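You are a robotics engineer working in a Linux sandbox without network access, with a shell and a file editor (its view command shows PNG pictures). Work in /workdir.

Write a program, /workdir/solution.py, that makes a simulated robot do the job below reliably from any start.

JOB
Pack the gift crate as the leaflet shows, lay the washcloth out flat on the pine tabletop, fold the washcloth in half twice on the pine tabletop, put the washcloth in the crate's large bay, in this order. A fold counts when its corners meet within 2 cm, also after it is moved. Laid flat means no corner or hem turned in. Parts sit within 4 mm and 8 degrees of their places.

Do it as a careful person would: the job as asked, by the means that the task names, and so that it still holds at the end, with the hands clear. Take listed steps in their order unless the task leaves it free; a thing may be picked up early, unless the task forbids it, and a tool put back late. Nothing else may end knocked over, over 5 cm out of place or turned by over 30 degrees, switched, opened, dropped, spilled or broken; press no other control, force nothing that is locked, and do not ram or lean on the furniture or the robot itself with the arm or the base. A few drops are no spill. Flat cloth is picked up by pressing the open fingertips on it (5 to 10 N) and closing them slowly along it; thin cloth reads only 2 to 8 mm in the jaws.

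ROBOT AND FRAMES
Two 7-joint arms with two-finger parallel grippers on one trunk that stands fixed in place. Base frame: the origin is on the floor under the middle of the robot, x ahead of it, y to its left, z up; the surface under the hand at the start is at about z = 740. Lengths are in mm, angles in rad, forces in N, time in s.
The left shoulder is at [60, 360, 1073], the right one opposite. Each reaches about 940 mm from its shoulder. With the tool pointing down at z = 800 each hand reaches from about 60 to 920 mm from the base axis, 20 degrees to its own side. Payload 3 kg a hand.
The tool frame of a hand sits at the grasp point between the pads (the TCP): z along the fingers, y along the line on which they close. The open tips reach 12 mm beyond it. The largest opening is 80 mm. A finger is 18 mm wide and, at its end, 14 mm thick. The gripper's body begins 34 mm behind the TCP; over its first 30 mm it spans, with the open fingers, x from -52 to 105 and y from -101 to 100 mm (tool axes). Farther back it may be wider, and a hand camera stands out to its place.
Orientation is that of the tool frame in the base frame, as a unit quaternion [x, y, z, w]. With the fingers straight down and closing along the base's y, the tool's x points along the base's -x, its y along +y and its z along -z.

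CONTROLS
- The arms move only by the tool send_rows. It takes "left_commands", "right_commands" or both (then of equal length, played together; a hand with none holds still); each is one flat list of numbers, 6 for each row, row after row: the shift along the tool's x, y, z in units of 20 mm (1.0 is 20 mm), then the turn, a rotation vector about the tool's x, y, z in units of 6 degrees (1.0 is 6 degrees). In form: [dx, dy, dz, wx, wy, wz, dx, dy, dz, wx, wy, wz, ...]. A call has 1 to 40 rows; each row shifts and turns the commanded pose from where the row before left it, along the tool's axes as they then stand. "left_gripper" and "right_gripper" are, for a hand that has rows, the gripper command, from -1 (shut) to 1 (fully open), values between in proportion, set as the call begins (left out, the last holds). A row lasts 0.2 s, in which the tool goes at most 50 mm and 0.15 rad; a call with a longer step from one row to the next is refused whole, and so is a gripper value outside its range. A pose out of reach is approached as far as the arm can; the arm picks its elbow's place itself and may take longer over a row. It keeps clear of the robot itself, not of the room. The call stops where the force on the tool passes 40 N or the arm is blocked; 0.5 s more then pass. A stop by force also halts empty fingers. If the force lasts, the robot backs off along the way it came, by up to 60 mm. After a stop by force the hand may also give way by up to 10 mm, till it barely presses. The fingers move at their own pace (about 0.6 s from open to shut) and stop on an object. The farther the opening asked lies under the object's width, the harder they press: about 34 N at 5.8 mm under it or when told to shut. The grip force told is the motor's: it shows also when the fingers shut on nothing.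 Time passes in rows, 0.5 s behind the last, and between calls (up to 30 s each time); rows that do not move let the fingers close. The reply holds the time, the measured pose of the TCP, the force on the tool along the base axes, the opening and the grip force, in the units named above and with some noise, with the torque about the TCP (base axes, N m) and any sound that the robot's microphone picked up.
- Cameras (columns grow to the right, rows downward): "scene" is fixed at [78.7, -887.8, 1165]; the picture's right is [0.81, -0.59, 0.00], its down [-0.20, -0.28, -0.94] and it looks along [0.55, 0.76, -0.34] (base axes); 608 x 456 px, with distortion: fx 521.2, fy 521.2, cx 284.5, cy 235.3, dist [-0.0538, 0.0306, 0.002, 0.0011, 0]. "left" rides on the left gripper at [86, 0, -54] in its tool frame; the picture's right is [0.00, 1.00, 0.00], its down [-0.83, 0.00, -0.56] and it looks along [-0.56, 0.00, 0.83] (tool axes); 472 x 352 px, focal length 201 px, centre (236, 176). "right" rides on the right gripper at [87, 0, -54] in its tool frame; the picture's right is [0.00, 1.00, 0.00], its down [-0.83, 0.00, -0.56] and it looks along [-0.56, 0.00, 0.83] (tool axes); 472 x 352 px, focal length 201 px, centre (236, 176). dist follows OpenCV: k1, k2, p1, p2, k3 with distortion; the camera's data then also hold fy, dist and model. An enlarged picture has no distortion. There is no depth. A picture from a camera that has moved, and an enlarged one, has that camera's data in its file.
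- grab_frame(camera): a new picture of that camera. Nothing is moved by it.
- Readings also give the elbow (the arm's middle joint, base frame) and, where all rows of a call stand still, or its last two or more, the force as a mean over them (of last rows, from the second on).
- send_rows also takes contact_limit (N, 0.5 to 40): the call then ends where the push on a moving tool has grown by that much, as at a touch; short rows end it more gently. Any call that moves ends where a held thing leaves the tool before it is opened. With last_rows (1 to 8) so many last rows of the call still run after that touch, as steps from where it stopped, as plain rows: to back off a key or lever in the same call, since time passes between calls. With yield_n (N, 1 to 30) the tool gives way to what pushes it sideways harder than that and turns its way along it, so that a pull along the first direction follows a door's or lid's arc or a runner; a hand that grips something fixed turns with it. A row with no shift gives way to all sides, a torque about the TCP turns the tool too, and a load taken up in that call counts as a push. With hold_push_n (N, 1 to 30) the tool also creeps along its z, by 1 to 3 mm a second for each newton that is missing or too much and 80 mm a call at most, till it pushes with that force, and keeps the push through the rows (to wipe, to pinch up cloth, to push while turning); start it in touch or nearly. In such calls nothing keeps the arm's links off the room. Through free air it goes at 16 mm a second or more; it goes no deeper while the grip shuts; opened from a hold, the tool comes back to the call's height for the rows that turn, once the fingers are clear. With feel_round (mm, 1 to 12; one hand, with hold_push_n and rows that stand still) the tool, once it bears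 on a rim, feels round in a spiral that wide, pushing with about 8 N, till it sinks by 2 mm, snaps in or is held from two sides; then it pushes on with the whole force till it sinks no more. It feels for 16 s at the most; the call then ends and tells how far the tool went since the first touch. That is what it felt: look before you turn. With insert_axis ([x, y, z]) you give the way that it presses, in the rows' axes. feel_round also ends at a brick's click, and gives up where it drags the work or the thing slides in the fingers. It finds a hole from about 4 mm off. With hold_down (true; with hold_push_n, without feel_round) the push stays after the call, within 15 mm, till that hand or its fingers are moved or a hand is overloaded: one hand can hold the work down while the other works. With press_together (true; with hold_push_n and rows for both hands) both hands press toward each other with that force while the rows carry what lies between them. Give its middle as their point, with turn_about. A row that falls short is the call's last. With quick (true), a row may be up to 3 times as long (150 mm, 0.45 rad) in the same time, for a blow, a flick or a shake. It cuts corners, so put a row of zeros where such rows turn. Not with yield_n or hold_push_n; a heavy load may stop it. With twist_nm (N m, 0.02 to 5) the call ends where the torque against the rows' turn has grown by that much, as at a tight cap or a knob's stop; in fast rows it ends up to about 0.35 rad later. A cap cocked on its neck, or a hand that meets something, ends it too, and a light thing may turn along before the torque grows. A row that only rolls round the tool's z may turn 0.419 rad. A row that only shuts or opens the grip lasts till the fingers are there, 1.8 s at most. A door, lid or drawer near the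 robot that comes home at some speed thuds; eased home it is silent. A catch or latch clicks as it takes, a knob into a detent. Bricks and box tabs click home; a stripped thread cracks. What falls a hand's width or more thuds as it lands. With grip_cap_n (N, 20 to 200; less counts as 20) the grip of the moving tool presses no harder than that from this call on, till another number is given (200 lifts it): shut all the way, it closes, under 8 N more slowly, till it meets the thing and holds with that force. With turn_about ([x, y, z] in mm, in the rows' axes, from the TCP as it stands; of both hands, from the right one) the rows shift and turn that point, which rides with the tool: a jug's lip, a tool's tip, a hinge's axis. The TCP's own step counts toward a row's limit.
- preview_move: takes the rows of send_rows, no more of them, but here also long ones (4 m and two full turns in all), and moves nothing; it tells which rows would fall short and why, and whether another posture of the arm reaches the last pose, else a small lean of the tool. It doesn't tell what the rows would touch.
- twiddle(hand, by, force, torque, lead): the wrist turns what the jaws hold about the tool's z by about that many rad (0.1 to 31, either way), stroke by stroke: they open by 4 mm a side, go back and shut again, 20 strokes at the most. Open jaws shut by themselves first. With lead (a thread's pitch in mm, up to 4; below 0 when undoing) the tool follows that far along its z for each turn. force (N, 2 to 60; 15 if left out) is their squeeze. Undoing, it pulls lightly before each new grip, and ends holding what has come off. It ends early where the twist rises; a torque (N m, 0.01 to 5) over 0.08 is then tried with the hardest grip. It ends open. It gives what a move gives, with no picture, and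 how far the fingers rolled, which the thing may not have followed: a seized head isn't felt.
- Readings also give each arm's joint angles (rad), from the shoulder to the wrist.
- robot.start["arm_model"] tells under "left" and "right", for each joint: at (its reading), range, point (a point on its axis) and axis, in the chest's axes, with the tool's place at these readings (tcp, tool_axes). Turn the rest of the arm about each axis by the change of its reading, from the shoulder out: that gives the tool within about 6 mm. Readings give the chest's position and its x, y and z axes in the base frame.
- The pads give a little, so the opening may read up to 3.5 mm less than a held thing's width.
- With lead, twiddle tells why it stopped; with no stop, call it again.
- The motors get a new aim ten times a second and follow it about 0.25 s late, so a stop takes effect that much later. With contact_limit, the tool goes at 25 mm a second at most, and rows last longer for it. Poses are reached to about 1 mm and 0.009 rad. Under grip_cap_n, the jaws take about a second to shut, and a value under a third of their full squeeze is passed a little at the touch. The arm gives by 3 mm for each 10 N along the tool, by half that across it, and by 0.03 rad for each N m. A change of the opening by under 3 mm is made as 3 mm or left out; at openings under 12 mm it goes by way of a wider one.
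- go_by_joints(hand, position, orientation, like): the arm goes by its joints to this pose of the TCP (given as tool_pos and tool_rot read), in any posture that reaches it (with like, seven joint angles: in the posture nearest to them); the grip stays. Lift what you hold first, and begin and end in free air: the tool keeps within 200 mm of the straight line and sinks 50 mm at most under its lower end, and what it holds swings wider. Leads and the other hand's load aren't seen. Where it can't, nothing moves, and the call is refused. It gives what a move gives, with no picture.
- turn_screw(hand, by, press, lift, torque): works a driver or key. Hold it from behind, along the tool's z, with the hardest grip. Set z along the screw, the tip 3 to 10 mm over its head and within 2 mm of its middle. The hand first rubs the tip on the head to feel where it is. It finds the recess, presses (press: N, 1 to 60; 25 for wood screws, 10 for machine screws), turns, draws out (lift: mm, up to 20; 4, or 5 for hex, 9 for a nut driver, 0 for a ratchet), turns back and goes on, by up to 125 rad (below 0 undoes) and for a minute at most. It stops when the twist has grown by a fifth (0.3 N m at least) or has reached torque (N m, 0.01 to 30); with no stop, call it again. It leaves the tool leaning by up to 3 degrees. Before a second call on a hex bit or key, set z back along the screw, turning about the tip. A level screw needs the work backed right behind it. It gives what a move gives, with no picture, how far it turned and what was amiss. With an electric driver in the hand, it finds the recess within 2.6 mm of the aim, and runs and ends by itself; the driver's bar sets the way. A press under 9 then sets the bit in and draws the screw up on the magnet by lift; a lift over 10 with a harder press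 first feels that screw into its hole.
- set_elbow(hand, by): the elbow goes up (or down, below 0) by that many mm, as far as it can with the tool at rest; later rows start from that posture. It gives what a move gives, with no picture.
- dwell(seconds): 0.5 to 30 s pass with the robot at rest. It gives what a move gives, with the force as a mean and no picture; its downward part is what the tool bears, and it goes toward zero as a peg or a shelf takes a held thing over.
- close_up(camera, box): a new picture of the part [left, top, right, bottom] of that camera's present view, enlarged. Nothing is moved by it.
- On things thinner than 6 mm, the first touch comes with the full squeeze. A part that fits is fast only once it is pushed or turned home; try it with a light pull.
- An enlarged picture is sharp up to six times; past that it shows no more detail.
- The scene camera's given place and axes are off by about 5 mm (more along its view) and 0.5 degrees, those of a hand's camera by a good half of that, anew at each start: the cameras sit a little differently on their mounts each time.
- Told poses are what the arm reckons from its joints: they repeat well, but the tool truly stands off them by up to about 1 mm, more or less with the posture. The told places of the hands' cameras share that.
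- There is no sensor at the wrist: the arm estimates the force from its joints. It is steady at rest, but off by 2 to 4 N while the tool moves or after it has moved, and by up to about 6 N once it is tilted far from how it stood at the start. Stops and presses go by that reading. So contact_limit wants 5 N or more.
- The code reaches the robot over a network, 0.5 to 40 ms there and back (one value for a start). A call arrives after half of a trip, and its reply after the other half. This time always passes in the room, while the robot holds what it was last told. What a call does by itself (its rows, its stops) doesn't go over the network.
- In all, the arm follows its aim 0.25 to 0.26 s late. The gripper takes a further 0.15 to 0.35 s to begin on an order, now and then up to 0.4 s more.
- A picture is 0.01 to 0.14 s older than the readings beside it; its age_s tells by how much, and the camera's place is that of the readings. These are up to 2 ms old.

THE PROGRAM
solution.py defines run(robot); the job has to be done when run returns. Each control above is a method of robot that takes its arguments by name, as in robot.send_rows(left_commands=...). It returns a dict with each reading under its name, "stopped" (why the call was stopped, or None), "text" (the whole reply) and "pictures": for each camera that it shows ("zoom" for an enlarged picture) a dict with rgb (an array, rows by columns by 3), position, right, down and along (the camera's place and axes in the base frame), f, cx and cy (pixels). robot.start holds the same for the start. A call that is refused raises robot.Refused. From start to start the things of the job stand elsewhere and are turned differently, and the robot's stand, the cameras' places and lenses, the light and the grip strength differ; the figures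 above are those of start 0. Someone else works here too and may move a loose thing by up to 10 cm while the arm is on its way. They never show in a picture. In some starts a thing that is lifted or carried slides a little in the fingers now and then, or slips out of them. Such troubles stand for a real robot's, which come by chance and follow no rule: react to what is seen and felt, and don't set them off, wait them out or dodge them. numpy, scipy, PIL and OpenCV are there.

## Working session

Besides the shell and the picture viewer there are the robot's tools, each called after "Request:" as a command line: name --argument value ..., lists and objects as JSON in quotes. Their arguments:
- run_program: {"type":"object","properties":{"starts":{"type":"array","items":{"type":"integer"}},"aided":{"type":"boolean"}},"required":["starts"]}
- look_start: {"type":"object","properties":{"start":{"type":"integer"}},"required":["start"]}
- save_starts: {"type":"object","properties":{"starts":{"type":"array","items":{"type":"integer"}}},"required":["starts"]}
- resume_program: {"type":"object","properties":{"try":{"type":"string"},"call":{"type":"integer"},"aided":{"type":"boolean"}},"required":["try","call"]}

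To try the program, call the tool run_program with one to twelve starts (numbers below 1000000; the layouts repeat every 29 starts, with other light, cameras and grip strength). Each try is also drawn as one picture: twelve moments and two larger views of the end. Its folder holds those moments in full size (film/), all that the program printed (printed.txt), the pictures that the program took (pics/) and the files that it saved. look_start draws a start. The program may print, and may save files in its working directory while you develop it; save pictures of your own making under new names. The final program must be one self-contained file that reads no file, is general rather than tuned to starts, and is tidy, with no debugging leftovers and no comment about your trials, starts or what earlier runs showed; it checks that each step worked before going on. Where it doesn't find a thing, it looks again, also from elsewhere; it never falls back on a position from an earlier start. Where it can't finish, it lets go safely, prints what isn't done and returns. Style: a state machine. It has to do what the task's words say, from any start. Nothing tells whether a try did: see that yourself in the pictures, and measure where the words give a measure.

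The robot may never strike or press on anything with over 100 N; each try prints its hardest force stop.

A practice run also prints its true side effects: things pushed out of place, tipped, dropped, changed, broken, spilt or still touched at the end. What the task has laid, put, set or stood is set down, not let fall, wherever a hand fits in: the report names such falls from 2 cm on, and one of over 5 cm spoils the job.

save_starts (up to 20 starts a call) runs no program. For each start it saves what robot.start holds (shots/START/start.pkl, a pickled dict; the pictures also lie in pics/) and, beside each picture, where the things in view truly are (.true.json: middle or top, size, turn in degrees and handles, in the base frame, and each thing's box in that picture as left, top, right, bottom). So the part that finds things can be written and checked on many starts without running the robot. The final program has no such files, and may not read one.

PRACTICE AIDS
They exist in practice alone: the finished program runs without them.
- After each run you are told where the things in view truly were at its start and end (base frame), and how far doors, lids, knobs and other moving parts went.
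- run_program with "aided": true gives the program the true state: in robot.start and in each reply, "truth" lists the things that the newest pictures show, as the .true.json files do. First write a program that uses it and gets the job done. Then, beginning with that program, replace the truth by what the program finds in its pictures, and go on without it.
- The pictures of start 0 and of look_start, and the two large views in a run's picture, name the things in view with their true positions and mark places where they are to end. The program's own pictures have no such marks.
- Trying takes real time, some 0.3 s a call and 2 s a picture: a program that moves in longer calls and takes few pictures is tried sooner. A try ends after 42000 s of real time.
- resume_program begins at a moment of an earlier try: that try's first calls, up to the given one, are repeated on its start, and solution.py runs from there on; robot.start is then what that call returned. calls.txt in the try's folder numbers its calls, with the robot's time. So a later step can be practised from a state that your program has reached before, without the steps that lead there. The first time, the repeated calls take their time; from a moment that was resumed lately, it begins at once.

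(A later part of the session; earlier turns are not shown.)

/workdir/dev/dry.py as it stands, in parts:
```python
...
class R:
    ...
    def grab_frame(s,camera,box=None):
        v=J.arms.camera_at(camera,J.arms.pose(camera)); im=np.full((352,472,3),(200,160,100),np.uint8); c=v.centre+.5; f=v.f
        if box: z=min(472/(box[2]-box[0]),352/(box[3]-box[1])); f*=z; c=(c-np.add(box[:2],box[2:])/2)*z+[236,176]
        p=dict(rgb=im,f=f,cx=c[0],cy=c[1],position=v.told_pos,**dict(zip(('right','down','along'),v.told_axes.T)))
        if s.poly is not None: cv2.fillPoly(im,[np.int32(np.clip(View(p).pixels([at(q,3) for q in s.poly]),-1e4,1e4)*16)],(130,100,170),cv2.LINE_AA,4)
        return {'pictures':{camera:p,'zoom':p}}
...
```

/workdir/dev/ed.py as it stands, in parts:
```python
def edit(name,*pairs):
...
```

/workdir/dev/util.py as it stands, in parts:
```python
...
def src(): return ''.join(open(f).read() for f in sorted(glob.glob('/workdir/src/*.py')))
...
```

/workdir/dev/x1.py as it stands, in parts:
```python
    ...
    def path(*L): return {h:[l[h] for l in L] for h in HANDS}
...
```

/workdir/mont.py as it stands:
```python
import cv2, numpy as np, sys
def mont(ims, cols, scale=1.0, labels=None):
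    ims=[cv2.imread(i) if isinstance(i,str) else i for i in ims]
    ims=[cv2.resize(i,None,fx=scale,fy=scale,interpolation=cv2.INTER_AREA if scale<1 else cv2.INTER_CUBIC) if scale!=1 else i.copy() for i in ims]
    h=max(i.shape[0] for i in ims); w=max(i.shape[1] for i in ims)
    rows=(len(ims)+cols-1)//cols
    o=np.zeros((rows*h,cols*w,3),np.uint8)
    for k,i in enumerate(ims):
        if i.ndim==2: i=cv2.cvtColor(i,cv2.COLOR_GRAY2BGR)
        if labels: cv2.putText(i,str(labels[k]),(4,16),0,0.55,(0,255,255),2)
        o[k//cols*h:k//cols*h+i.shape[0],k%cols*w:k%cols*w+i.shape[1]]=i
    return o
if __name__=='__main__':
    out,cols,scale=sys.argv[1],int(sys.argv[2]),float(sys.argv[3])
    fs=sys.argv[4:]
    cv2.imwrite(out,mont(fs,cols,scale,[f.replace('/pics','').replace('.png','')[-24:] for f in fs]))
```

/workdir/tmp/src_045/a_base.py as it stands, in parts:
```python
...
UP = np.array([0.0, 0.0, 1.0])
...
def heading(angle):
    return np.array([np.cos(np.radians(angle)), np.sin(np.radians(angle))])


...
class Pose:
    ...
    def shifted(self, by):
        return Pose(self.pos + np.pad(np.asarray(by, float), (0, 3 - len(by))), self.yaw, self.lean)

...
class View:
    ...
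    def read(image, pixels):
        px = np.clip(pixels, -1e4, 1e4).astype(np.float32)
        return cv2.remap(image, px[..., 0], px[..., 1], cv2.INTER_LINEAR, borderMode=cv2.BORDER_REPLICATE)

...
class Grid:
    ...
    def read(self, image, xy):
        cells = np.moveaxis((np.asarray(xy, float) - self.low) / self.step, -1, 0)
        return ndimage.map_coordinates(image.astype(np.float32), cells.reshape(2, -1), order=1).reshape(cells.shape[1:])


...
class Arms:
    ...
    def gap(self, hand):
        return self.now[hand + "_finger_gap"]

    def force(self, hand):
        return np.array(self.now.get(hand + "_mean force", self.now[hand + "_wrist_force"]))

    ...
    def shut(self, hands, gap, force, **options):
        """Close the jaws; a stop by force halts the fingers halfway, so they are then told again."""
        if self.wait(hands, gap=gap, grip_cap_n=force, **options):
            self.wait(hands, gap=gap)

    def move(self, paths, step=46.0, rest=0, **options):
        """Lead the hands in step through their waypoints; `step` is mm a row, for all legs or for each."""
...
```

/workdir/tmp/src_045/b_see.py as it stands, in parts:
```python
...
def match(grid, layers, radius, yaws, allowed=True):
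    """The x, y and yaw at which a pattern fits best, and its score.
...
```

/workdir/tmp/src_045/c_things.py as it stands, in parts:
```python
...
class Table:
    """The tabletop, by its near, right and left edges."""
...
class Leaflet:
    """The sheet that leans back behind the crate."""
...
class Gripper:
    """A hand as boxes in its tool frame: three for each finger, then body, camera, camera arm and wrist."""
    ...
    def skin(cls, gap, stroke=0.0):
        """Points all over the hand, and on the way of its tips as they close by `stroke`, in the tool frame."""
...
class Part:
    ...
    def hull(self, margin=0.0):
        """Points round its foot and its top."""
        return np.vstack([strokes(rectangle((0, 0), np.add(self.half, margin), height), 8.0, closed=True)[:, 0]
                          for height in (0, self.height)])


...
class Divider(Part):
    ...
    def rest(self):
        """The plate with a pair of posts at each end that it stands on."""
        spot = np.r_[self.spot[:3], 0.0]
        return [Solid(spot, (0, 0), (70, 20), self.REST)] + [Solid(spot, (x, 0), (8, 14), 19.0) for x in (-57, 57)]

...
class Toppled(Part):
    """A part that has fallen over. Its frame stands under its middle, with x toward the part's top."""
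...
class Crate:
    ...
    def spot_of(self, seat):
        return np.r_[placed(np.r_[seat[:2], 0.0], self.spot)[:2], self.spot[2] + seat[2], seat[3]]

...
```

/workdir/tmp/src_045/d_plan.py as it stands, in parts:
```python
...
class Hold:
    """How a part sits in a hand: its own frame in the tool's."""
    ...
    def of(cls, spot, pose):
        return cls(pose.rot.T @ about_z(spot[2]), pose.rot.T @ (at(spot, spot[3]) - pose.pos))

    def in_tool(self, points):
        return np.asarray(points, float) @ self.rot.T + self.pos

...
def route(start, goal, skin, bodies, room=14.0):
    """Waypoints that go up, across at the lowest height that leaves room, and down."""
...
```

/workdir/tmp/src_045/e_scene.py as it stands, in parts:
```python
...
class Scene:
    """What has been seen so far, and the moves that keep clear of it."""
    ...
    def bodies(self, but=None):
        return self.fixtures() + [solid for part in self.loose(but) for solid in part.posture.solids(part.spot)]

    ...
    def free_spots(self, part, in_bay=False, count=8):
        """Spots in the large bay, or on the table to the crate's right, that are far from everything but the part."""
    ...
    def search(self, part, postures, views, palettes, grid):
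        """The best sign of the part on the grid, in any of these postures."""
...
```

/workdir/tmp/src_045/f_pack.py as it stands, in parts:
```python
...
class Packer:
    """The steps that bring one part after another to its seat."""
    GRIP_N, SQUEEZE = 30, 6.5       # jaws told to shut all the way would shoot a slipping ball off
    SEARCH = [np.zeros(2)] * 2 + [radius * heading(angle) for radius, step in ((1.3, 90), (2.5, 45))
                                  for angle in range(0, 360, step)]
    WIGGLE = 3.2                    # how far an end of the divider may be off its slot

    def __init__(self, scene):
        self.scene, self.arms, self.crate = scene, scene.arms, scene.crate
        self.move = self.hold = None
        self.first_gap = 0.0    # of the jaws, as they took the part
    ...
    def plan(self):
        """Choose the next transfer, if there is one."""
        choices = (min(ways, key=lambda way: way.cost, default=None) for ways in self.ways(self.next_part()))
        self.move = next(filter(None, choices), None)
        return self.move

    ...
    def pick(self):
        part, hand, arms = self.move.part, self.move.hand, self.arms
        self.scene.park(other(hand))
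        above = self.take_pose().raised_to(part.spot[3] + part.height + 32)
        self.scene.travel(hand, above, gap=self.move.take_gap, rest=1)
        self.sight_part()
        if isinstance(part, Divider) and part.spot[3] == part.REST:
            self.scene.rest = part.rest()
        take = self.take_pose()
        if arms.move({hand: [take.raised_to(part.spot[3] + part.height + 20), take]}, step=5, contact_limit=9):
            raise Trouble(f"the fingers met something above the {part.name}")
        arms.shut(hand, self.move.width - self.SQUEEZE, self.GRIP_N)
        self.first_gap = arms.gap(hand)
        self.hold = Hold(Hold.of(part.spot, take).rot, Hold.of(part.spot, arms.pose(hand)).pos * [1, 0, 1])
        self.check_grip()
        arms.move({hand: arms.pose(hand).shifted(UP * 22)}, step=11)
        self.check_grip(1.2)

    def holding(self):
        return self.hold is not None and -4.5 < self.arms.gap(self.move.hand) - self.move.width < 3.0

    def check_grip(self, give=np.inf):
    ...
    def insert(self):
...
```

```bash
cd /workdir && cat dev/k1.py; cat dev/util.py; cat dev/v9.py; cat dev/hook.py; sed -n 330,380p src/c_things.py; cat build.sh
```

```text
# offline: how often can a toppled part be righted
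import sys; sys.path.insert(0,'dev')
from util import *
from tr import truth
import time
exec(src())
NAME={'divider':'crate divider','soap':'guest soap','lip balm':'lip balm','bottle':'bubble bath bottle'}
def scene(n,k):
    T=truth(n); g=lambda n:[t for t in T if t['name']==n]; c=np.array(g("crate's large bay")[0]['top'][:2])+[64.5,0]; balls=g('gift ball')
    s=Scene(None); s.crate.spot=np.r_[c,0,0]; s.table=Table(c[0]-208,c[1]-365,c[1]+495); s.leaflet=Leaflet(c[0]+180,c[1]+85)
    for i,p in enumerate(s.parts):
        t=g(NAME[p.name])[0] if p.name in NAME else balls.pop(); p.spot=np.r_[t['centre'][:2],t['yaw'],t['foot_top_z'][0]-740]; p.packed=i<k
    s.rest=s.parts[0].rest()
    return s
def one(a):
    n,k=a; rng=np.random.default_rng(n*10+k); s=scene(n,k); p=s.parts[k]; t=p.posture=Toppled(p) if k<4 else ToppledBall(p,rng.choice([71,90,114,114])); B=s.bodies(but=p)
    for _ in range(999):
        u=rng.random()**2; xy=p.spot[:2]*(1-u)+s.crate.spot_of(p.seat)[:2]*u+rng.normal(0,25,2)
        t.spot=np.r_[xy,rng.uniform(0,360),5*(box_distance(xy-s.crate.spot[:2],Crate.HALF)<0)]
        h=placed(t.hull(),t.spot); h[:,2]=750
        if clearance(h,B[1:]).min()>(0 if k<4 else -5) and s.table.holds(h).all(): break
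    t0=time.process_time(); P=Packer(s); r='%d%s:'%(t.tilt,'b' if t.spot[3] else '')
    for _ in range(6):
        m=P.plan()
        if not m:
            B=s.bodies(but=p); F=s.free_spots(p); q=p.posture
            r+='-[fix%d fix8:%d all%d free%d ri%d bay%d @%s]'%(sum(len(grips_at(h,q,p.spot,s.fixtures())) for h in HANDS),sum(len(grips_at(h,q,p.spot,s.fixtures())) for h in HANDS),sum(len(grips_at(h,q,p.spot,B)) for h in HANDS),len(F),
               sum(any(Transfer.righting(q,f+(0,0,90,0),[f],B)) for f in F) if q is not p else -1,len(s.free_spots(p,True)),np.int32(p.spot-s.crate.spot)[:3]); break
        if m.final: break
        if m.part is m.part.upright: r+='n'; m.part.spot=m.goal; continue
        turn=abs(m.leave.lean@heading(m.leave.yaw)-m.pitch)
        if turn<1: r+='s'; p.spot=m.goal
        elif turn<30:
            top=m.leave.rot@m.take.rot.T@np.r_[heading(p.spot[2]),0]; r+='h'; p.spot=np.r_[m.goal[:2],bearing(top),0]; p.posture=ToppledBall(p,90)
        else: r+='R'; p.spot=m.goal; p.posture=p
    else: r+='!'
    return r,time.process_time()-t0
if __name__=='__main__':
    from multiprocessing import Pool
    for k in eval(sys.argv[1]):
        R=Pool(2).map(one,[(n,k) for n in range(0,29,2)]); print(k,' '.join(r for r,_ in R),'cpu %.1f'%max(t for _,t in R))
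import sys,glob,pickle,os
sys.path[:0]=['/workdir','/workdir/dev']
import numpy as np, cv2
from mont import mont
np.set_printoptions(precision=2,suppress=True,linewidth=170)
def src(): return ''.join(open(f).read() for f in sorted(glob.glob('/workdir/src/*.py')))
def lp(f):
    p=pickle.load(open(f,'rb')); p['rgb']=cv2.imdecode(p['rgb'],1); return p
def rundir(n):
    n,_,s=str(n).partition('.')
    return sorted(glob.glob('/workdir/runs/%03d_*'%int(n)+('t'+s if s else '')))[0]
def overlay(v,lines,size=440,pad=8,gain=True):
    px=np.vstack([v.pixels(l).reshape(-1,2) for l in lines if len(l)]); lo=np.maximum(px.min(0)-pad,-5); hi=np.minimum(px.max(0)+pad,[477,357]); k=size/max(hi-lo)
    im=cv2.warpAffine(v.rgb[...,::-1],np.array([[k,0,-lo[0]*k],[0,k,-lo[1]*k]]),tuple(np.int32((hi-lo)*k)),flags=cv2.INTER_CUBIC)
    if gain: im=np.uint8(np.clip(im*(230/max(np.percentile(im,99),1)),0,255))
    for l,c in zip(lines,((0,255,0),(255,0,255),(255,255,0),(0,0,255))):
        for a in (v.pixels(l.mean(1))-lo)*k: cv2.circle(im,tuple(np.int32(a*16)),18,c,-1,cv2.LINE_AA,4)
    return im
def topple(J,p,turn,rng):
    S,P=J.scene,J.packer; B=S.bodies(but=p); w=2*p.half[0]; G=[g for g in p.grips if g[1]==w]; opts=[]
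    takes=grips_at('right',p,p.spot,B,[16],range(-30,35,5),G)
    for spot in S.free_spots(p,False,3):
        for sg in (-1,1):
            L=grips_at('right',p,spot,B,[16],{q+sg*turn for q,_ in takes},[(y,w,0) for y in range(0,360,30)])
            opts+=[Transfer('right',p,spot,g,t,l) for g in takes for t in takes[g] for l in L.get((g[0]+sg*turn,w),())]
    if not opts: print('NOTOPPLE',p.name,turn); return
    P.move=m=min(opts,key=lambda m:m.cost+4*np.cos(np.radians(m.leave.yaw-rng))); P.pick(); P.carry_to(m.leave.shifted(UP*22)); P.lower(m.leave.shifted(UP*-1)); ax=np.diff(P.held([(0,0,0),(0,0,1)]),axis=0)[0]
    c=P.held([(0,0,p.height/2)])[0]; P.release(w+16); v=S.view_of('right',rectangle(c[:2],(70,70),760),90,200)
    T=[t for t in J.arms.robot.last if t['name'].endswith(p.name.split()[-1])]; t=min(T,key=lambda t:np.linalg.norm(t['centre']-c),default=None)
    print('TOPPLED',p.name,turn,'az',round(bearing(ax)),c,t and (t['centre'],t['yaw'],t['tilt']))
    if t:
        p.spot=np.r_[t['centre'][:2],bearing(ax),0]
        if t['tilt']>20: p.posture=Toppled(p)
def variant(J,n):
    rng=np.random.default_rng(n); real=J.pick; first=[1]
    @functools.wraps(real)
    def pick():
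        if not first: return real()
        first.pop(); S=J.scene; S.rest=S.parts[0].rest(); K=(1,)
        for k in K:
            try: topple(J,S.parts[k],55 if k<4 else [30,45,75,88][n%4],rng.uniform(0,360))
            except Trouble as e: print('FAILED',e); J.packer.put_back()
        for k in K: S.parts[k].upset=True
        return J.find_crate
    J.pick=pick; J.spread=J.finish

np.set_printoptions(precision=1,suppress=True,linewidth=170,legacy='1.25')
import functools,traceback
def _wrap(cls,name,after=None,before=None):
    f=getattr(cls,name)
    @functools.wraps(f)
    def g(s,*a,**k):
        if before: before(s,*a)
        r=f(s,*a,**k)
        if after: after(s,r,*a)
        return r
    setattr(cls,name,g)
def side(R,c,r=190):
    v=View(R.start['pictures']['scene']); px=v.pixels(c); s=r*v.f/np.linalg.norm(c-v.pos)
    try: R.close_up(camera='scene',box=[int(max(0,px[0]-s)),int(max(0,px[1]-s*.75)),int(min(607,px[0]+s)),int(min(455,px[1]+s*.75))])
    except R.Refused: pass
_O=[]
def cloth_log(R,tag,pic=True):
    t=R.truth.get('washcloth')
    if not t: return
    if pic: side(R,np.array(t['centre']),170); t=R.truth['washcloth']
    c=np.array(t['own_corners'])
    if tag=='FOLD1' or not _O:   # second FOLD1 = after the turn
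        o=np.argsort(c[:,1]); _O[:]=sorted(o[:2],key=lambda i:c[i,2])+sorted(o[2:],key=lambda i:-c[i,2])
    c=c[_O]; I=lambda a:str(np.round(a).astype(int).tolist()).replace(' ','')
    if tag=='FOLD1': print(tag,I(c[1]-c[0]),I(c[2]-c[3]),'top',t['top_z']-740)
    elif tag=='FLAT': print(tag,t['lies_open'],t['top_z']-740)
    else: print(tag,I(c[1:]-c[0]),'max %.0f'%np.linalg.norm(c[:,None,:2]-c[:,:2],axis=2).max(),'top',t['top_z']-740)
_wrap(Packer,'plan',lambda s,r:print('PLAN',*((r.part.name,type(r.part).__name__,r.hand,r.pitch,r.width,round(r.take.yaw),'->',round(r.leave.yaw),round(r.leave.lean@heading(r.leave.yaw)),r.final,r.goal) if r else ())))
_wrap(Scene,'examine',lambda s,r,p:print('EXAM',p.name,getattr(p.posture,'tilt',0)//1,p.spot))
_wrap(Packer,'lower',lambda s,r,*a:print('DEPTH',s.move.part.name,round(r,1)))
_wrap(Part,'measure',lambda s,r,*a:print('  meas',s.name,a[1],r[0],round(r[1],2)))
_wrap(Part,'shows_at',lambda s,r,*a:print('  shows',s.name,round(float(r),2)))
_wrap(Crate,'measure',lambda s,r,*a:print('  crate',r[0],round(r[1],2)))
_wrap(Crate,'calibrate',lambda s,r,*a:print('CAL',r[0],r[1][:3],np.degrees(r[1][3:]),round(r[2],2)))
_wrap(Scene,'sight_left_edge',lambda s,r,*a:print('BOUNDS',np.array(list(vars(s.table).values())+list(vars(s.leaflet).values()))))
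_wrap(Cloth,'survey',lambda s,r,*a:print('SHAPE %.2f'%(r.area/SIDE**2),r.sides().round(),r.misses(r.quad()).round()))
_wrap(Cloth,'corner_at',lambda s,r,*a:print('  corner',r))
_wrap(Folder,"view_bay",lambda s,r,*a:print("INBAY %.2f"%(r.area/SIDE**2),r.sides().round(),r.misses(r.quad()).round(),s.in_bay(r)))
_wrap(Cloth,'check_hold',before=lambda s,hands,*a:print('HOLD',[s.arms.gap(h) for h in hands]))
_wrap(Cloth,'grip_faces',before=lambda s,x,n:n==4 and cloth_log(s.arms.robot,'TWIST',False))
_wrap(Job,'confirm',before=lambda s,step,*a:Job.STEPS.index(step) and cloth_log(s.robot,(0,'FLAT','FOLD1','FOLD2','BAY')[Job.STEPS.index(step)]))
def variant(J,n): pass
def run(robot):
    try:
        J=Job(Tracer(robot)); variant(J,_start_no()); J.run()
    except Exception: print('CRASH',traceback.format_exc())
    finally: print('CPU',round(_tm.process_time())); _pad()
    def __init__(self, part, tilt=90.0):
        self.upright, self.name, self.tilt, self.sure_score = part, part.name, tilt, 0.9 * part.sure_score
        self.half, self.height = (part.height / 2, part.half[0]), 2 * part.half[1]
        self.radius, self.foot = np.hypot(*self.half), np.array([-self.half[0], 0.0, self.height / 2])
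        self.grips = [(turn, 2 * part.half[0], 0.0) for turn in (0, 180)]
        self.grips += [(turn, part.height, 6.0) for turn in (90, 270) if part.height < 64]
        self.grip_along, self.grip_height = part.grip_height - self.half[0], part.lying_grip

    @property
    def spot(self):
        return self.upright.spot

    @spot.setter
    def spot(self, spot):
        self.upright.spot = spot

    def pattern(self):
        return self.upright.lying_pattern()

    def solids(self, spot):
        return [Solid(spot, (0, 0), self.half, self.height)]

    def outline(self, eye):
        return np.roll(self.upright.outline(np.roll(eye - self.foot, -1)), 1, -1) + self.foot


class ToppledBall(Toppled):
    yaws = (0.0,)

    def __init__(self, ball, tilt):
        super().__init__(ball, tilt)
        self.grip_along = 0.0
        self.grips += [(turn, 49.0, 8.0) for turn in range(0, 360, 30) if turn % 90]

    def solids(self, spot):
        return self.upright.solids(spot)

    def outline(self, eye):
        up, ahead = heading(self.tilt)
        return silhouette(self.upright.body((ahead, 0.0, up)) + UP * Ball.DOME, eye, 0.0)


def silhouette(corners, eye, rounding):
    """The outline of a convex body with rounded edges, from the corners of its core."""
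    seen = (corners - eye) @ axes_round(eye - corners.mean(0)).T
    flat = seen[:, :2] / -seen[:, 2:]
    line = strokes(corners[cv2.convexHull(flat.astype(np.float32), returnPoints=False)[:, 0]], closed=True)
    outward = np.cross(line[:, 1] - line[:, 0], eye - line[:, 0])
    return line + rounding * (outward / np.linalg.norm(outward, axis=1, keepdims=True))[:, None]


#!/bin/bash
# dev build: build.sh [variant file]; final: build.sh final
cd /workdir
if [ "$1" = final ]; then cat src/*.py > solution.py; else cat src/*.py dev/trace.py dev/hook.py $1 > solution.py; fi
python3 -c "import solution" && wc -l solution.py
```

View /workdir/runs/052_start424/film.png

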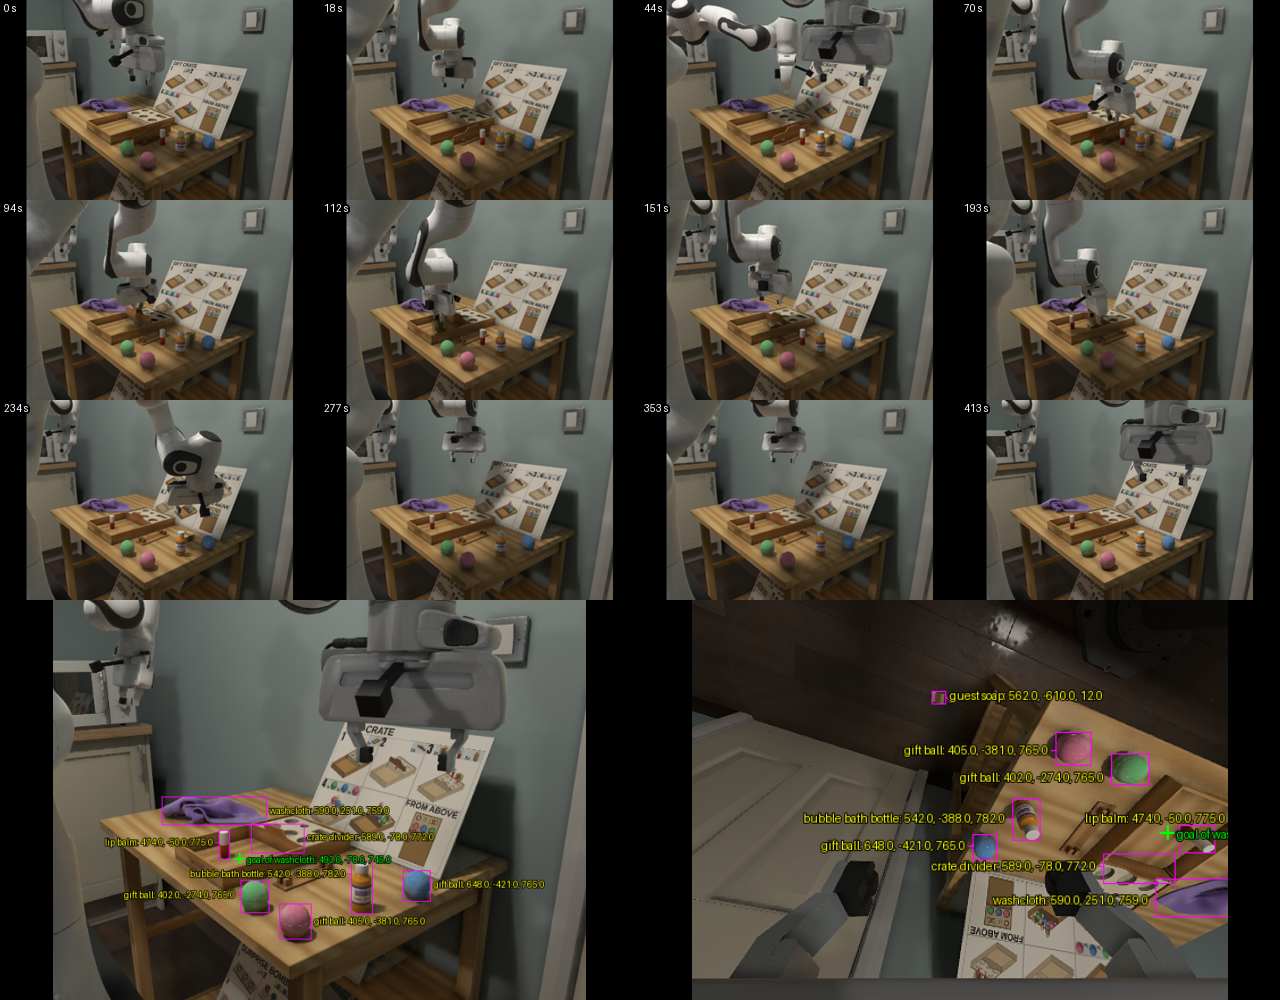

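```bash
cd /workdir && cat > dev/r1.py <<'E'
import sys; sys.path.insert(0,'dev')
from util import *
exec(src())
c=np.array([557.5,-78.])
s=Scene(None); s.crate.spot=np.r_[c,0,0]; s.table=Table(c[0]-208,c[1]-365,c[1]+495); s.leaflet=Leaflet(c[0]+180,c[1]+85)
P=s.parts; print([p.name for p in P])
P[0].spot=np.array([560,-235,0,5.]); s.rest=P[0].rest(); P[0].packed=True; P[0].spot=s.crate.spot_of(P[0].seat)
P[2].spot=np.array([474,-50,0,5.]); P[3].spot=np.array([542,-388,0,0.])
for p,xy in zip(P[4:],[(402,-274),(648,-421),(405,-381)]): p.spot=np.r_[xy,0.,0.]
p=P[1]; p.posture=Toppled(p)
for yaw in (90,270):
  for x in (635,648):
    p.spot=np.array([x,-300,yaw,0.])
    print('free',[f[:2].round() for f in s.free_spots(p)])
    K=Packer(s); m=K.plan()
    print(yaw,m.hand,m.pitch,m.width,round(m.take.yaw),'->',round(m.leave.yaw),round(m.leave.lean@heading(m.leave.yaw)),m.goal,round(m.cost,1))
    hold=Hold.of(p.spot,m.take); load=hold.in_tool(m.part.hull())
    way=route(m.take.shifted(UP*22),m.leave.shifted(UP*22),np.vstack([Gripper.skin(round(m.width)),load]),s.bodies(but=p))
    print('   ',[(w.pos-[0,0,740]).round() for w in way])
E
python3 dev/r1.py
```

```text
['divider', 'soap', 'lip balm', 'bottle', 'blue ball', 'green ball', 'pink ball']
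free [array([ 660., -323.]), array([ 610., -333.]), array([ 480., -323.]), array([ 530., -313.]), array([ 680., -273.]), array([ 690., -363.]), array([ 480., -373.]), array([ 680., -223.])]
90 right 0 56.0 -90 -> 90 0 [ 609.5 -333.    90.     0. ] 10.5
    [array([ 635., -314.,   84.]), array([ 610., -319.,   84.]), array([ 610., -319.,   44.])]
free [array([ 660., -323.]), array([ 610., -333.]), array([ 480., -323.]), array([ 530., -313.]), array([ 680., -273.]), array([ 690., -363.]), array([ 480., -373.]), array([ 680., -223.])]
90 right 0 56.0 -90 -> 90 0 [ 609.5 -333.    90.     0. ] 10.3
    [array([ 648., -314.,   84.]), array([ 610., -319.,   84.]), array([ 610., -319.,   44.])]
free [array([ 660., -323.]), array([ 610., -333.]), array([ 480., -323.]), array([ 530., -313.]), array([ 680., -273.]), array([ 690., -363.]), array([ 480., -373.]), array([ 680., -223.])]
270 right -5 56.0 90 -> 90 -5 [ 609.5 -333.    90.     0. ] 3.2
    [array([ 610., -319.,   44.])]
free [array([ 660., -323.]), array([ 610., -333.]), array([ 480., -323.]), array([ 530., -313.]), array([ 680., -273.]), array([ 690., -363.]), array([ 480., -373.]), array([ 680., -223.])]
270 right -5 56.0 90 -> 90 -5 [ 609.5 -333.    90.     0. ] 6.6
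    [array([ 610., -319.,   44.])]
```

```bash
cd /workdir && cat > solution.py <<'E'
def run(robot):
    s=robot.start
    print({k:v for k,v in s.items() if k.startswith('right') or k in('time','stopped')})
    print([(t['name'],t.get('centre')) for t in s.get('truth',[])])
    for i in range(3):
        r=robot.grab_frame(camera='scene')
        print(r['time'],[(t['name'],t.get('centre')) for t in r.get('truth',[]) if 'soap' in t['name']])
E
```

```text
(no output)
```

Request:
resume_program --try "052_start424" --call 120 --aided true

```text
start 424: the program crashed; ended at 252 s after 1 calls; force stops 0; side effects: gift soap on the floor; picture: runs/053_start424/film.png
truly, at the start (base frame, mm): crate divider middle [550.0, -232.0, 771.0], turned 3.0 degrees; bubble bath bottle middle [542.0, -388.0, 782.0], turned -124.0 degrees; lip balm middle [548.0, -289.0, 769.0], turned 47.0 degrees; guest soap middle [627.0, -349.0, 760.0], turned -175.0 degrees; gift ball middle [405.0, -381.0, 765.0], turned 165.0 degrees; gift ball middle [648.0, -421.0, 765.0], turned 108.0 degrees; gift ball middle [402.0, -274.0, 765.0], turned -46.0 degrees; washcloth middle [590.0, 251.0, 759.0], its own corners [[563.0, 346.0, 743.0], [525.0, 239.0, 743.0], [695.0, 108.0, 743.0], [679.0, 326.0, 744.0]], 39% lying open; pine tabletop top [648.0, -10.0, 740.0], turned -90.0 degrees; crate's large bay top [492.0, -75.0, 745.0], turned -90.0 degrees; divider rest middle [550.0, -232.0, 749.0], turned -87.0 degrees; pine gift crate middle [556.0, -75.0, 760.0], turned -90.0 degrees; leaflet middle [832.0, -200.0, 873.0], turned -90.0 degrees
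truly, at the end (base frame, mm): crate divider middle [589.0, -78.0, 772.0], turned 90.0 degrees; bubble bath bottle middle [542.0, -388.0, 782.0], turned -124.0 degrees; lip balm middle [474.0, -50.0, 775.0], turned 76.0 degrees; guest soap middle [742.0, -577.0, 484.0], turned -105.0 degrees; gift ball middle [405.0, -381.0, 765.0], turned 165.0 degrees; gift ball middle [648.0, -421.0, 765.0], turned 108.0 degrees; gift ball middle [402.0, -274.0, 765.0], turned -46.0 degrees; washcloth middle [590.0, 251.0, 759.0], its own corners [[563.0, 346.0, 743.0], [525.0, 239.0, 743.0], [695.0, 108.0, 743.0], [679.0, 326.0, 744.0]], 39% lying open; pine tabletop top [648.0, -10.0, 740.0], turned -90.0 degrees; crate's large bay top [493.0, -78.0, 745.0], turned -90.0 degrees; divider rest middle [550.0, -232.0, 749.0], turned -87.0 degrees; leaflet middle [832.0, -200.0, 873.0], turned -90.0 degrees; pine gift crate middle [557.0, -78.0, 760.0], turned -90.0 degrees
truly, parts that move: light switch rocker turns from -7 (shut) to 7 (open) degrees: 7 at the start, 7 to 7 on the way, 7 at the end
{'stopped': 'stopped in row 23 (right hand): the held thing left the tool; the commanded pose is now the measured one', 'time': 252.3, 'right_tool_pos': [647.8, -314.6, 844.5], 'right_tool_rot': [-0.373, 0.842, -0.389, 0.012], 'right_wrist_force': [2.9, 0.2, -3.3], 'right_torque': [-0.13, 0.01, -0.13], 'right_finger_gap': 48.0, 'right_finger_force': 0.1, 'right_joint angles': [0.707, 0.553, -0.511, 2.103, -0.99, 0.642, 0.286], 'right_elbow': [259.0, -243.0, 1304.0], "right joints allow a turn about the tool's z of": [3.142, -4.014]}
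[('crate divider', [589.0, -78.0, 772.0]), ('bubble bath bottle', [542.0, -388.0, 782.0]), ('lip balm', [474.0, -50.0, 775.0]), ('guest soap', [742.0, -577.0, 484.0]), ('gift ball', [405.0, -381.0, 765.0]), ('gift ball', [648.0, -421.0, 765.0]), ('gift ball', [402.0, -274.0, 765.0]), ('washcloth', [590.0, 251.0, 759.0]), ('pine tabletop', None), ("crate's large bay", None), ('divider rest', [550.0, -232.0, 749.0]), ('leaflet', [832.0, -200.0, 873.0]), ('pine gift crate', [557.0, -78.0, 760.0])]
Traceback (most recent call last):
  File "solution.py", line 7, in run
    print(r['time'],[(t['name'],t.get('centre')) for t in r.get('truth',[]) if 'soap' in t['name']])
          ~^^^^^^^^
KeyError: 'time'
```

```bash
cd /workdir && cp tmp/sol_052.py solution.py; cat dev/trace.py; cat dev/v2.py; cat dev/s2.sh; grep -h -i -A0 "grip_cap\|cap" runs/047_start379/printed.txt | head -20; sed -n 40,75p runs/047_start379/printed.txt | cut -c1-220
```

```text
# ---- development tracing (not part of the final program)
import pickle as _pk, time as _tm
class Tracer:
    def __init__(s,robot):
        s.r=robot; s.start=robot.start; s.Refused=robot.Refused; s.n=0; s.seen=set(); s.truth={}; s.t0=_tm.time(); s.read=robot.start; s._tr(robot.start)
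    def _tr(s,r):
        s.last=r.get('truth') or []
        for t in s.last: s.truth[t['name']]=t
    def __getattr__(s,name):
        def f(**kw):
            try: r=getattr(s.r,name)(**kw)
            except s.r.Refused as e:
                print('   REFUSED',name,e); raise
            s.n+=1; s._tr(r)
            if name in('grab_frame','close_up'):
                p=dict(list(r['pictures'].values())[0]); p['cam']=kw['camera']; p['truth']=r.get('truth'); p['read']={k:v for k,v in s.read.items() if k not in('pictures','truth','text','arm_model')}
                p['rgb']=cv2.imencode('.png',p['rgb'])[1]
                _pk.dump(p,open('c%03d.pkl'%s.n,'wb')); print('  #%d %s %s'%(s.n,name,kw))
            elif 'time' in r:
                s.read=r
                o='  #%d t%.1f'%(s.n,r['time'])
                for h in HANDS:
                    if h+'_commands' in kw or kw.get('hand')==h:
                        a=Arms(s); a.now=r; p=a.pose(h)
                        o+=' %s[%d] %s y%.1f l%s F%s g%.1f'%(h[0].upper(),len(kw.get(h+'_commands',[]))//6,r[h+'_tool_pos'],p.yaw,np.round(p.lean,1).tolist(),np.round(a.force(h),1).tolist(),r[h+'_finger_gap'])
                o+=' '+' '.join('%s=%s'%(k,v) for k,v in kw.items() if 'comm' not in k and 'gripper' not in k)
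                if r['stopped']: o+=' STOP '+str(r['stopped'])
                ex=[l for l in r['text'].split('\n') if not l.startswith(('time','left_','right_','chest','left joints','right joints'))]
                if ex: o+=' TXT '+' | '.join(ex)
                print(o.replace(', ',','))
                for t in r.get('truth') or []:
                    if 'foot_top_z' in t:
                        k=(t['name'],tuple(t['centre']),t['yaw'],t['tilt'])
                        if k not in s.seen and s.n>3: print('        ~',t['name'],np.int32(t['centre']).tolist(),'y%d t%d'%(t['yaw'],t['tilt']))
                        s.seen.add(k)
                    if t['name']=='washcloth' and t['own_corners']!=s.__dict__.get('lc'):
                        s.lc=t['own_corners']; print('        cloth',str(np.int32(t['own_corners']).tolist()).replace(', ',','),t.get('lies_open'),t['top_z'],{k:v for k,v in t.items() if k not in('own_corners','corners','name','box','centre','top_z','lies_open')} or '')
            return r
        return f

def _pad():
    print(' '*2100)
def _start_no():
    import os,re
    m=re.search(r'start(\d+)',os.getcwd())
    return int(m.group(1))
def pack_only(J):
    f=J.check_crate
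    def check_crate():
        f(); return J.finish
    J.check_crate=check_crate
def variant(J,n):
    pack_only(J)
#!/bin/bash
# s2.sh RUN: plans, troubles and result per start
for d in runs/$1_*; do echo "${d#*start}: $(grep -E '^(PLAN.*Toppled|PLAN$|TOPPLED|NOTOPPLE|CRASH|FAILED|BAY|Not done|[a-z_]+: )' $d/printed.txt | sed -E 's/^PLAN (.*) Toppled[a-zA-Z]* (left|right) (-?[0-9]+) .*-> -?[0-9]+ (-?[0-9]+) .*/T(\1 \3>\4)/; s/^TOPPLED ([a-z]*).*/top \1/; s/the (right|left) hand was stopped.*held thing.*/SLIP/; s/^BAY.* max/BAY/; s/ top [0-9.]*$//; s/^(Not done: [a-z]+).*/\1/' | tr '\n' '|' | cut -c1-${2:-400})"; done
  #40 t63.8 R[1] [647.0,-169.6,791.5] y0.9 l[0.2,0.1] F[0.3,-0.3,1.9] g4.5 grip_cap_n=30
--
  #72 t130.4 R[1] [634.0,-257.7,774.1] y-67.6 l[0.0,0.0] F[-0.3,0.1,2.4] g56.0 grip_cap_n=30
--
  #87 t153.4 R[1] [717.2,-333.7,786.4] y45.0 l[7.0,7.1] F[0.7,0.2,2.4] g19.2 grip_cap_n=30
--
  #100 t176.0 R[1] [792.1,-258.8,794.2] y-15.3 l[19.1,-5.1] F[0.7,0.5,3.1] g32.0 grip_cap_n=30
--
  #111 t195.6 R[1] [581.8,-362.6,771.8] y119.9 l[-5.1,8.5] F[0.4,0.8,2.0] g47.4 grip_cap_n=30
--
  #122 t216.5 R[1] [509.3,-314.5,771.2] y-44.9 l[-14.3,14.0] F[-0.3,0.7,3.8] g47.0 grip_cap_n=30
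--
  #133 t237.9 R[1] [493.2,-233.5,770.5] y89.8 l[0.1,-10.1] F[1.4,2.0,3.6] g46.7 grip_cap_n=30
--
  #163 t294.1 L[1] [703.9,278.3,756.0] y-177.7 l[-0.1,0.2] F[-1.3,2.2,4.0] g5.1 grip_cap_n=200 hold_push_n=5
--
  #168 t308.0 R[1] [495.3,155.2,756.4] y57.9 l[0.3,0.2] F[1.2,-1.8,5.2] g0.0 grip_cap_n=200 hold_push_n=5
--
  #178 t338.0 L[1] [721.4,285.6,755.3] y-176.3 l[0.1,-0.2] F[2.0,-0.2,5.1] g6.4 grip_cap_n=200 hold_push_n=5
--
  meas divider [ 646.5 -168.7    1.2    5. ] [ 647.1 -169.     0.9    5. ] 0.69
  meas soap [ 707.5 -265.7   30.     0. ] [ 708.2 -266.7   24.8    0. ] 0.66
  meas lip balm [ 715.5 -331.7    0.     0. ] [ 717.4 -331.7    0.     0. ] 0.46
  meas bottle [ 787.5 -259.7    0.     0. ] [ 792.8 -258.7    0.     0. ] 0.37
  meas blue ball [ 581.5 -363.7    0.     0. ] [ 582.6 -363.3   -0.     0. ] 0.62
  meas green ball [ 509.5 -313.7    0.     0. ] [ 508.9 -313.9   -0.     0. ] 0.58
  meas pink ball [ 489.5 -231.7    0.     0. ] [ 493.2 -234.2   -0.     0. ] 0.54
PLAN divider Divider right 0.0 5.0 1 -> 90 0 True [687.5 -24.7  90.    5.5]
  #37 t60.1 R[14] [646.2,-168.5,828.9] y0.9 l[-0.1,-0.2] F[-0.3,-0.6,2.0] g21.1 
  #38 close_up {'camera': 'right', 'box': [172, 0, 306, 308]}
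  meas divider [ 647.1 -169.     0.9    5. ] [ 647.1 -169.6    0.9    5. ] 0.93
  shows divider 1.0
  #39 t62.5 R[9] [646.9,-169.6,791.2] y0.9 l[0.2,0.1] F[1.3,-0.3,2.0] g21.1 contact_limit=9
  #40 t63.8 R[1] [647.0,-169.6,791.5] y0.9 l[0.2,0.1] F[0.3,-0.3,1.9] g4.5 grip_cap_n=30
        ~ crate divider [647, -170, 771] y1 t1
  #41 t65.0 R[3] [646.8,-170.3,813.6] y0.9 l[0.1,0.1] F[0.5,1.0,0.6] g4.8 
        ~ crate divider [647, -171, 793] y1 t1
  #42 t68.7 R[15] [687.5,-24.2,843.2] y89.8 l[0.2,0.2] F[1.1,1.6,0.8] g4.8 
        ~ crate divider [688, -25, 822] y90 t0
        ~ leaflet [922, 40, 531] y-90 t0
  #43 close_up {'camera': 'right', 'box': [0, 0, 282, 272]}
  crate [655.3 -24.7   0.    0. ] 0.93
  #44 t70.2 R[1] [687.1,-25.2,842.8] y89.9 l[0.0,5.0] F[-0.5,1.5,2.2] g4.8 
        ~ crate divider [687, -24, 822] y90 t5
  #45 t78.9 R[40] [688.6,-31.0,825.1] y90.7 l[-0.2,5.2] F[-2.3,0.0,1.2] g4.8 contact_limit=14
        ~ crate divider [689, -30, 804] y91 t5
        ~ pine gift crate [656, -28, 760] y-90 t0
  #46 t85.4 R[26] [689.2,-30.6,816.6] y89.0 l[-0.1,0.7] F[-0.2,0.7,0.7] g4.8 contact_limit=14
        ~ crate divider [689, -31, 796] y89 t1
        ~ pine gift crate [657, -30, 760] y-90 t0
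  #47 t86.1 R[1] [687.6,-29.5,812.2] y89.8 l[0.2,0.1] F[3.0,0.9,1.8] g4.8 
        ~ crate divider [688, -30, 791] y90 t0
        ~ pine gift crate [656, -30, 760] y-90 t0
  #48 t88.5 R[9] [687.6,-29.1,792.7] y90.2 l[0.1,0.1] F[-0.3,0.0,3.3] g4.8 contact_limit=8 STOP stopped in row 9 (right hand): the force on the tool changed by as much as was asked; the commanded pose now lies on the row
        ~ crate divider [688, -30, 772] y90 t1
DEPTH divider 6.2
```

```bash
cd /workdir && cat > dev/r2.py <<'E'
# slips in aided logs: where did the part go
import glob,re,sys,numpy as np
for f in sorted(sum((glob.glob('runs/%s_*/printed.txt'%r) for r in sys.argv[1:]),[])):
    L=open(f).read().split('\n'); plan=''
    for i,l in enumerate(L):
        if l.startswith('PLAN '): plan=l
        if 'held thing left' in l and l.lstrip().startswith('#') and 'check_crate' not in l:
            m=re.search(r'[LR]\[\d+\] \[([^\]]*)\] y(\S+) l\[([^\]]*)\] F\S+ g(\S+)',l)
            pos=np.array(eval(m[1])); nm=re.match(r'PLAN (.*?) [A-Z]',plan)
            if not nm: continue
            key=nm[1].split()[-1]; out=[]
            if any(x.startswith('SHAPE') for x in L[:i]): continue
            for x in L[i+1:i+40]:
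                if x.startswith('PLAN'): break
                k=re.match(r'\s+~ (.*) \[(.*)\] y(\S+) t(\S+)',x)
                if k and k[1].endswith(key):
                    p=np.array(eval(k[2])); out.append('%d/h%d/t%s'%(np.linalg.norm((p-pos)[:2]),p[2]-740,k[4]))
            print(f.split('/')[1],key,'h%d'%(pos[2]-740),'lean%d'%np.linalg.norm(eval(m[3])),'g',m[4],out[:1],out[-1:] if len(out)>1 else '')
E
python3 dev/r2.py 024 026 028 029 030 041 042 047
```

```text
024_start235 -45 h112 lean19 g 41.7 [] 
026_start239 -15 h125 lean9 g 13.3 [] 
026_start241 45 h77 lean20 g 27.3 [] 
026_start243 -45 h61 lean20 g 41.0 [] 
026_start245 0 h137 lean0 g 15.6 [] 
026_start245 0 h119 lean0 g 49.7 [] 
026_start245 -45 h93 lean19 g 41.6 [] 
028_start241 ball h132 lean9 g 41.4 ['46/h31/t0'] 
028_start245 soap h97 lean0 g 47.6 ['37/h12/t90'] 
030_start251 divider h74 lean0 g 0.0 ['1/h31/t2'] ['1/h31/t1']
030_start251 ball h112 lean4 g 41.4 ['75/h24/t72'] ['102/h23/t71']
030_start251 ball h113 lean20 g 41.4 ['45/h25/t0'] 
030_start252 balm h128 lean0 g 13.0 ['6/h10/t90'] 
030_start252 balm h98 lean4 g 51.5 ['42/h10/t90'] 
030_start252 balm h78 lean39 g 11.9 ['84/h10/t90'] ['88/h10/t90']
030_start252 ball h94 lean0 g 40.7 ['86/h29/t78'] ['84/h29/t71']
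030_start255 balm h102 lean39 g 11.5 ['7/h68/t16'] ['5/h67/t15']
030_start258 soap h119 lean7 g 49.9 ['74/h26/t180'] 
030_start258 ball h132 lean8 g 41.6 ['57/h28/t114'] 
030_start261 ball h58 lean10 g 40.3 ['2/h25/t0'] 
041_start303 ball h113 lean19 g 41.9 ['218/h-711/t141'] ['261/h-718/t114']
041_start310 divider h86 lean4 g 0.0 ['21/h50/t11'] 
041_start311 soap h137 lean0 g 49.8 ['26/h12/t90'] 
041_start311 soap h36 lean0 g 49.9 ['12/h12/t90'] 
041_start311 soap h103 lean0 g 49.8 ['35/h12/t90'] 
041_start311 soap h52 lean0 g 49.2 ['14/h12/t90'] 
047_start392 bottle h84 lean39 g 27.3 ['82/h17/t90'] 
```

```bash
cd /workdir && rm -rf tmp/src_052 && cp -r src tmp/src_052 && cat dev/ed.py && python3 - <<'E'
import sys; sys.path.insert(0,'dev')
from ed import edit
edit('a',('''    def force(self, hand):''','''    def squeeze(self, hand):
        return self.now[hand + "_finger_force"]

    def force(self, hand):'''))
edit('f',('''    GRIP_N, SQUEEZE = 30, 6.5       # jaws told to shut all the way would shoot a slipping ball off''',
'''    GRIP_N, SQUEEZES = 20, (3.0, 6.5)       # jaws told to shut much farther would shoot a slipping part off'''),
('''        arms.shut(hand, self.move.width - self.SQUEEZE, self.GRIP_N)
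''','''        for squeeze in self.SQUEEZES[isinstance(part, Divider):]:
            arms.shut(hand, self.move.width - squeeze, self.GRIP_N + 10 * isinstance(part, Divider))
            if arms.squeeze(hand) > 0.6 * self.GRIP_N:
                break
'''),
('''        return self.hold is not None and -4.5 < self.arms.gap(self.move.hand) - self.move.width < 3.0
''','''        return (self.hold is not None and self.arms.squeeze(self.move.hand) > 3
                and -4.5 < self.arms.gap(self.move.hand) - self.move.width < 3.0)
'''))
s=open('dev/trace.py').read()
s=s.replace("F%s g%.1f'%(","F%s g%.1f n%.0f'%(").replace("r[h+'_finger_gap'])\n","r[h+'_finger_gap'],r[h+'_finger_force'])\n")
open('dev/trace.py','w').write(s)
s=open('dev/r2.py').read()
s=s.replace("r'PLAN (.*?) [A-Z]'","r'PLAN (.*?) [A-Z][a-z]'")
open('dev/r2.py','w').write(s)
E
./build.sh dev/v2.py
```

```text
def edit(name,*pairs):
    import glob
    f=glob.glob(f'/workdir/src/{name}_*.py')[0] if len(name)==1 else name; s=open(f).read()
    for p in pairs:
        if len(p)==2:
            assert s.count(p[0])==1,(name,s.count(p[0]),p[0][:70]); s=s.replace(*p)
        else:
            assert s.count(p[0])==1,(name,s.count(p[0]),p[0][:70]); a=s.index(p[0]); b=s.index(p[1],a+1) if p[1] else len(s); s=s[:a]+p[2]+s[b:]
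    open(f,'w').write(s)
2450 solution.py
```

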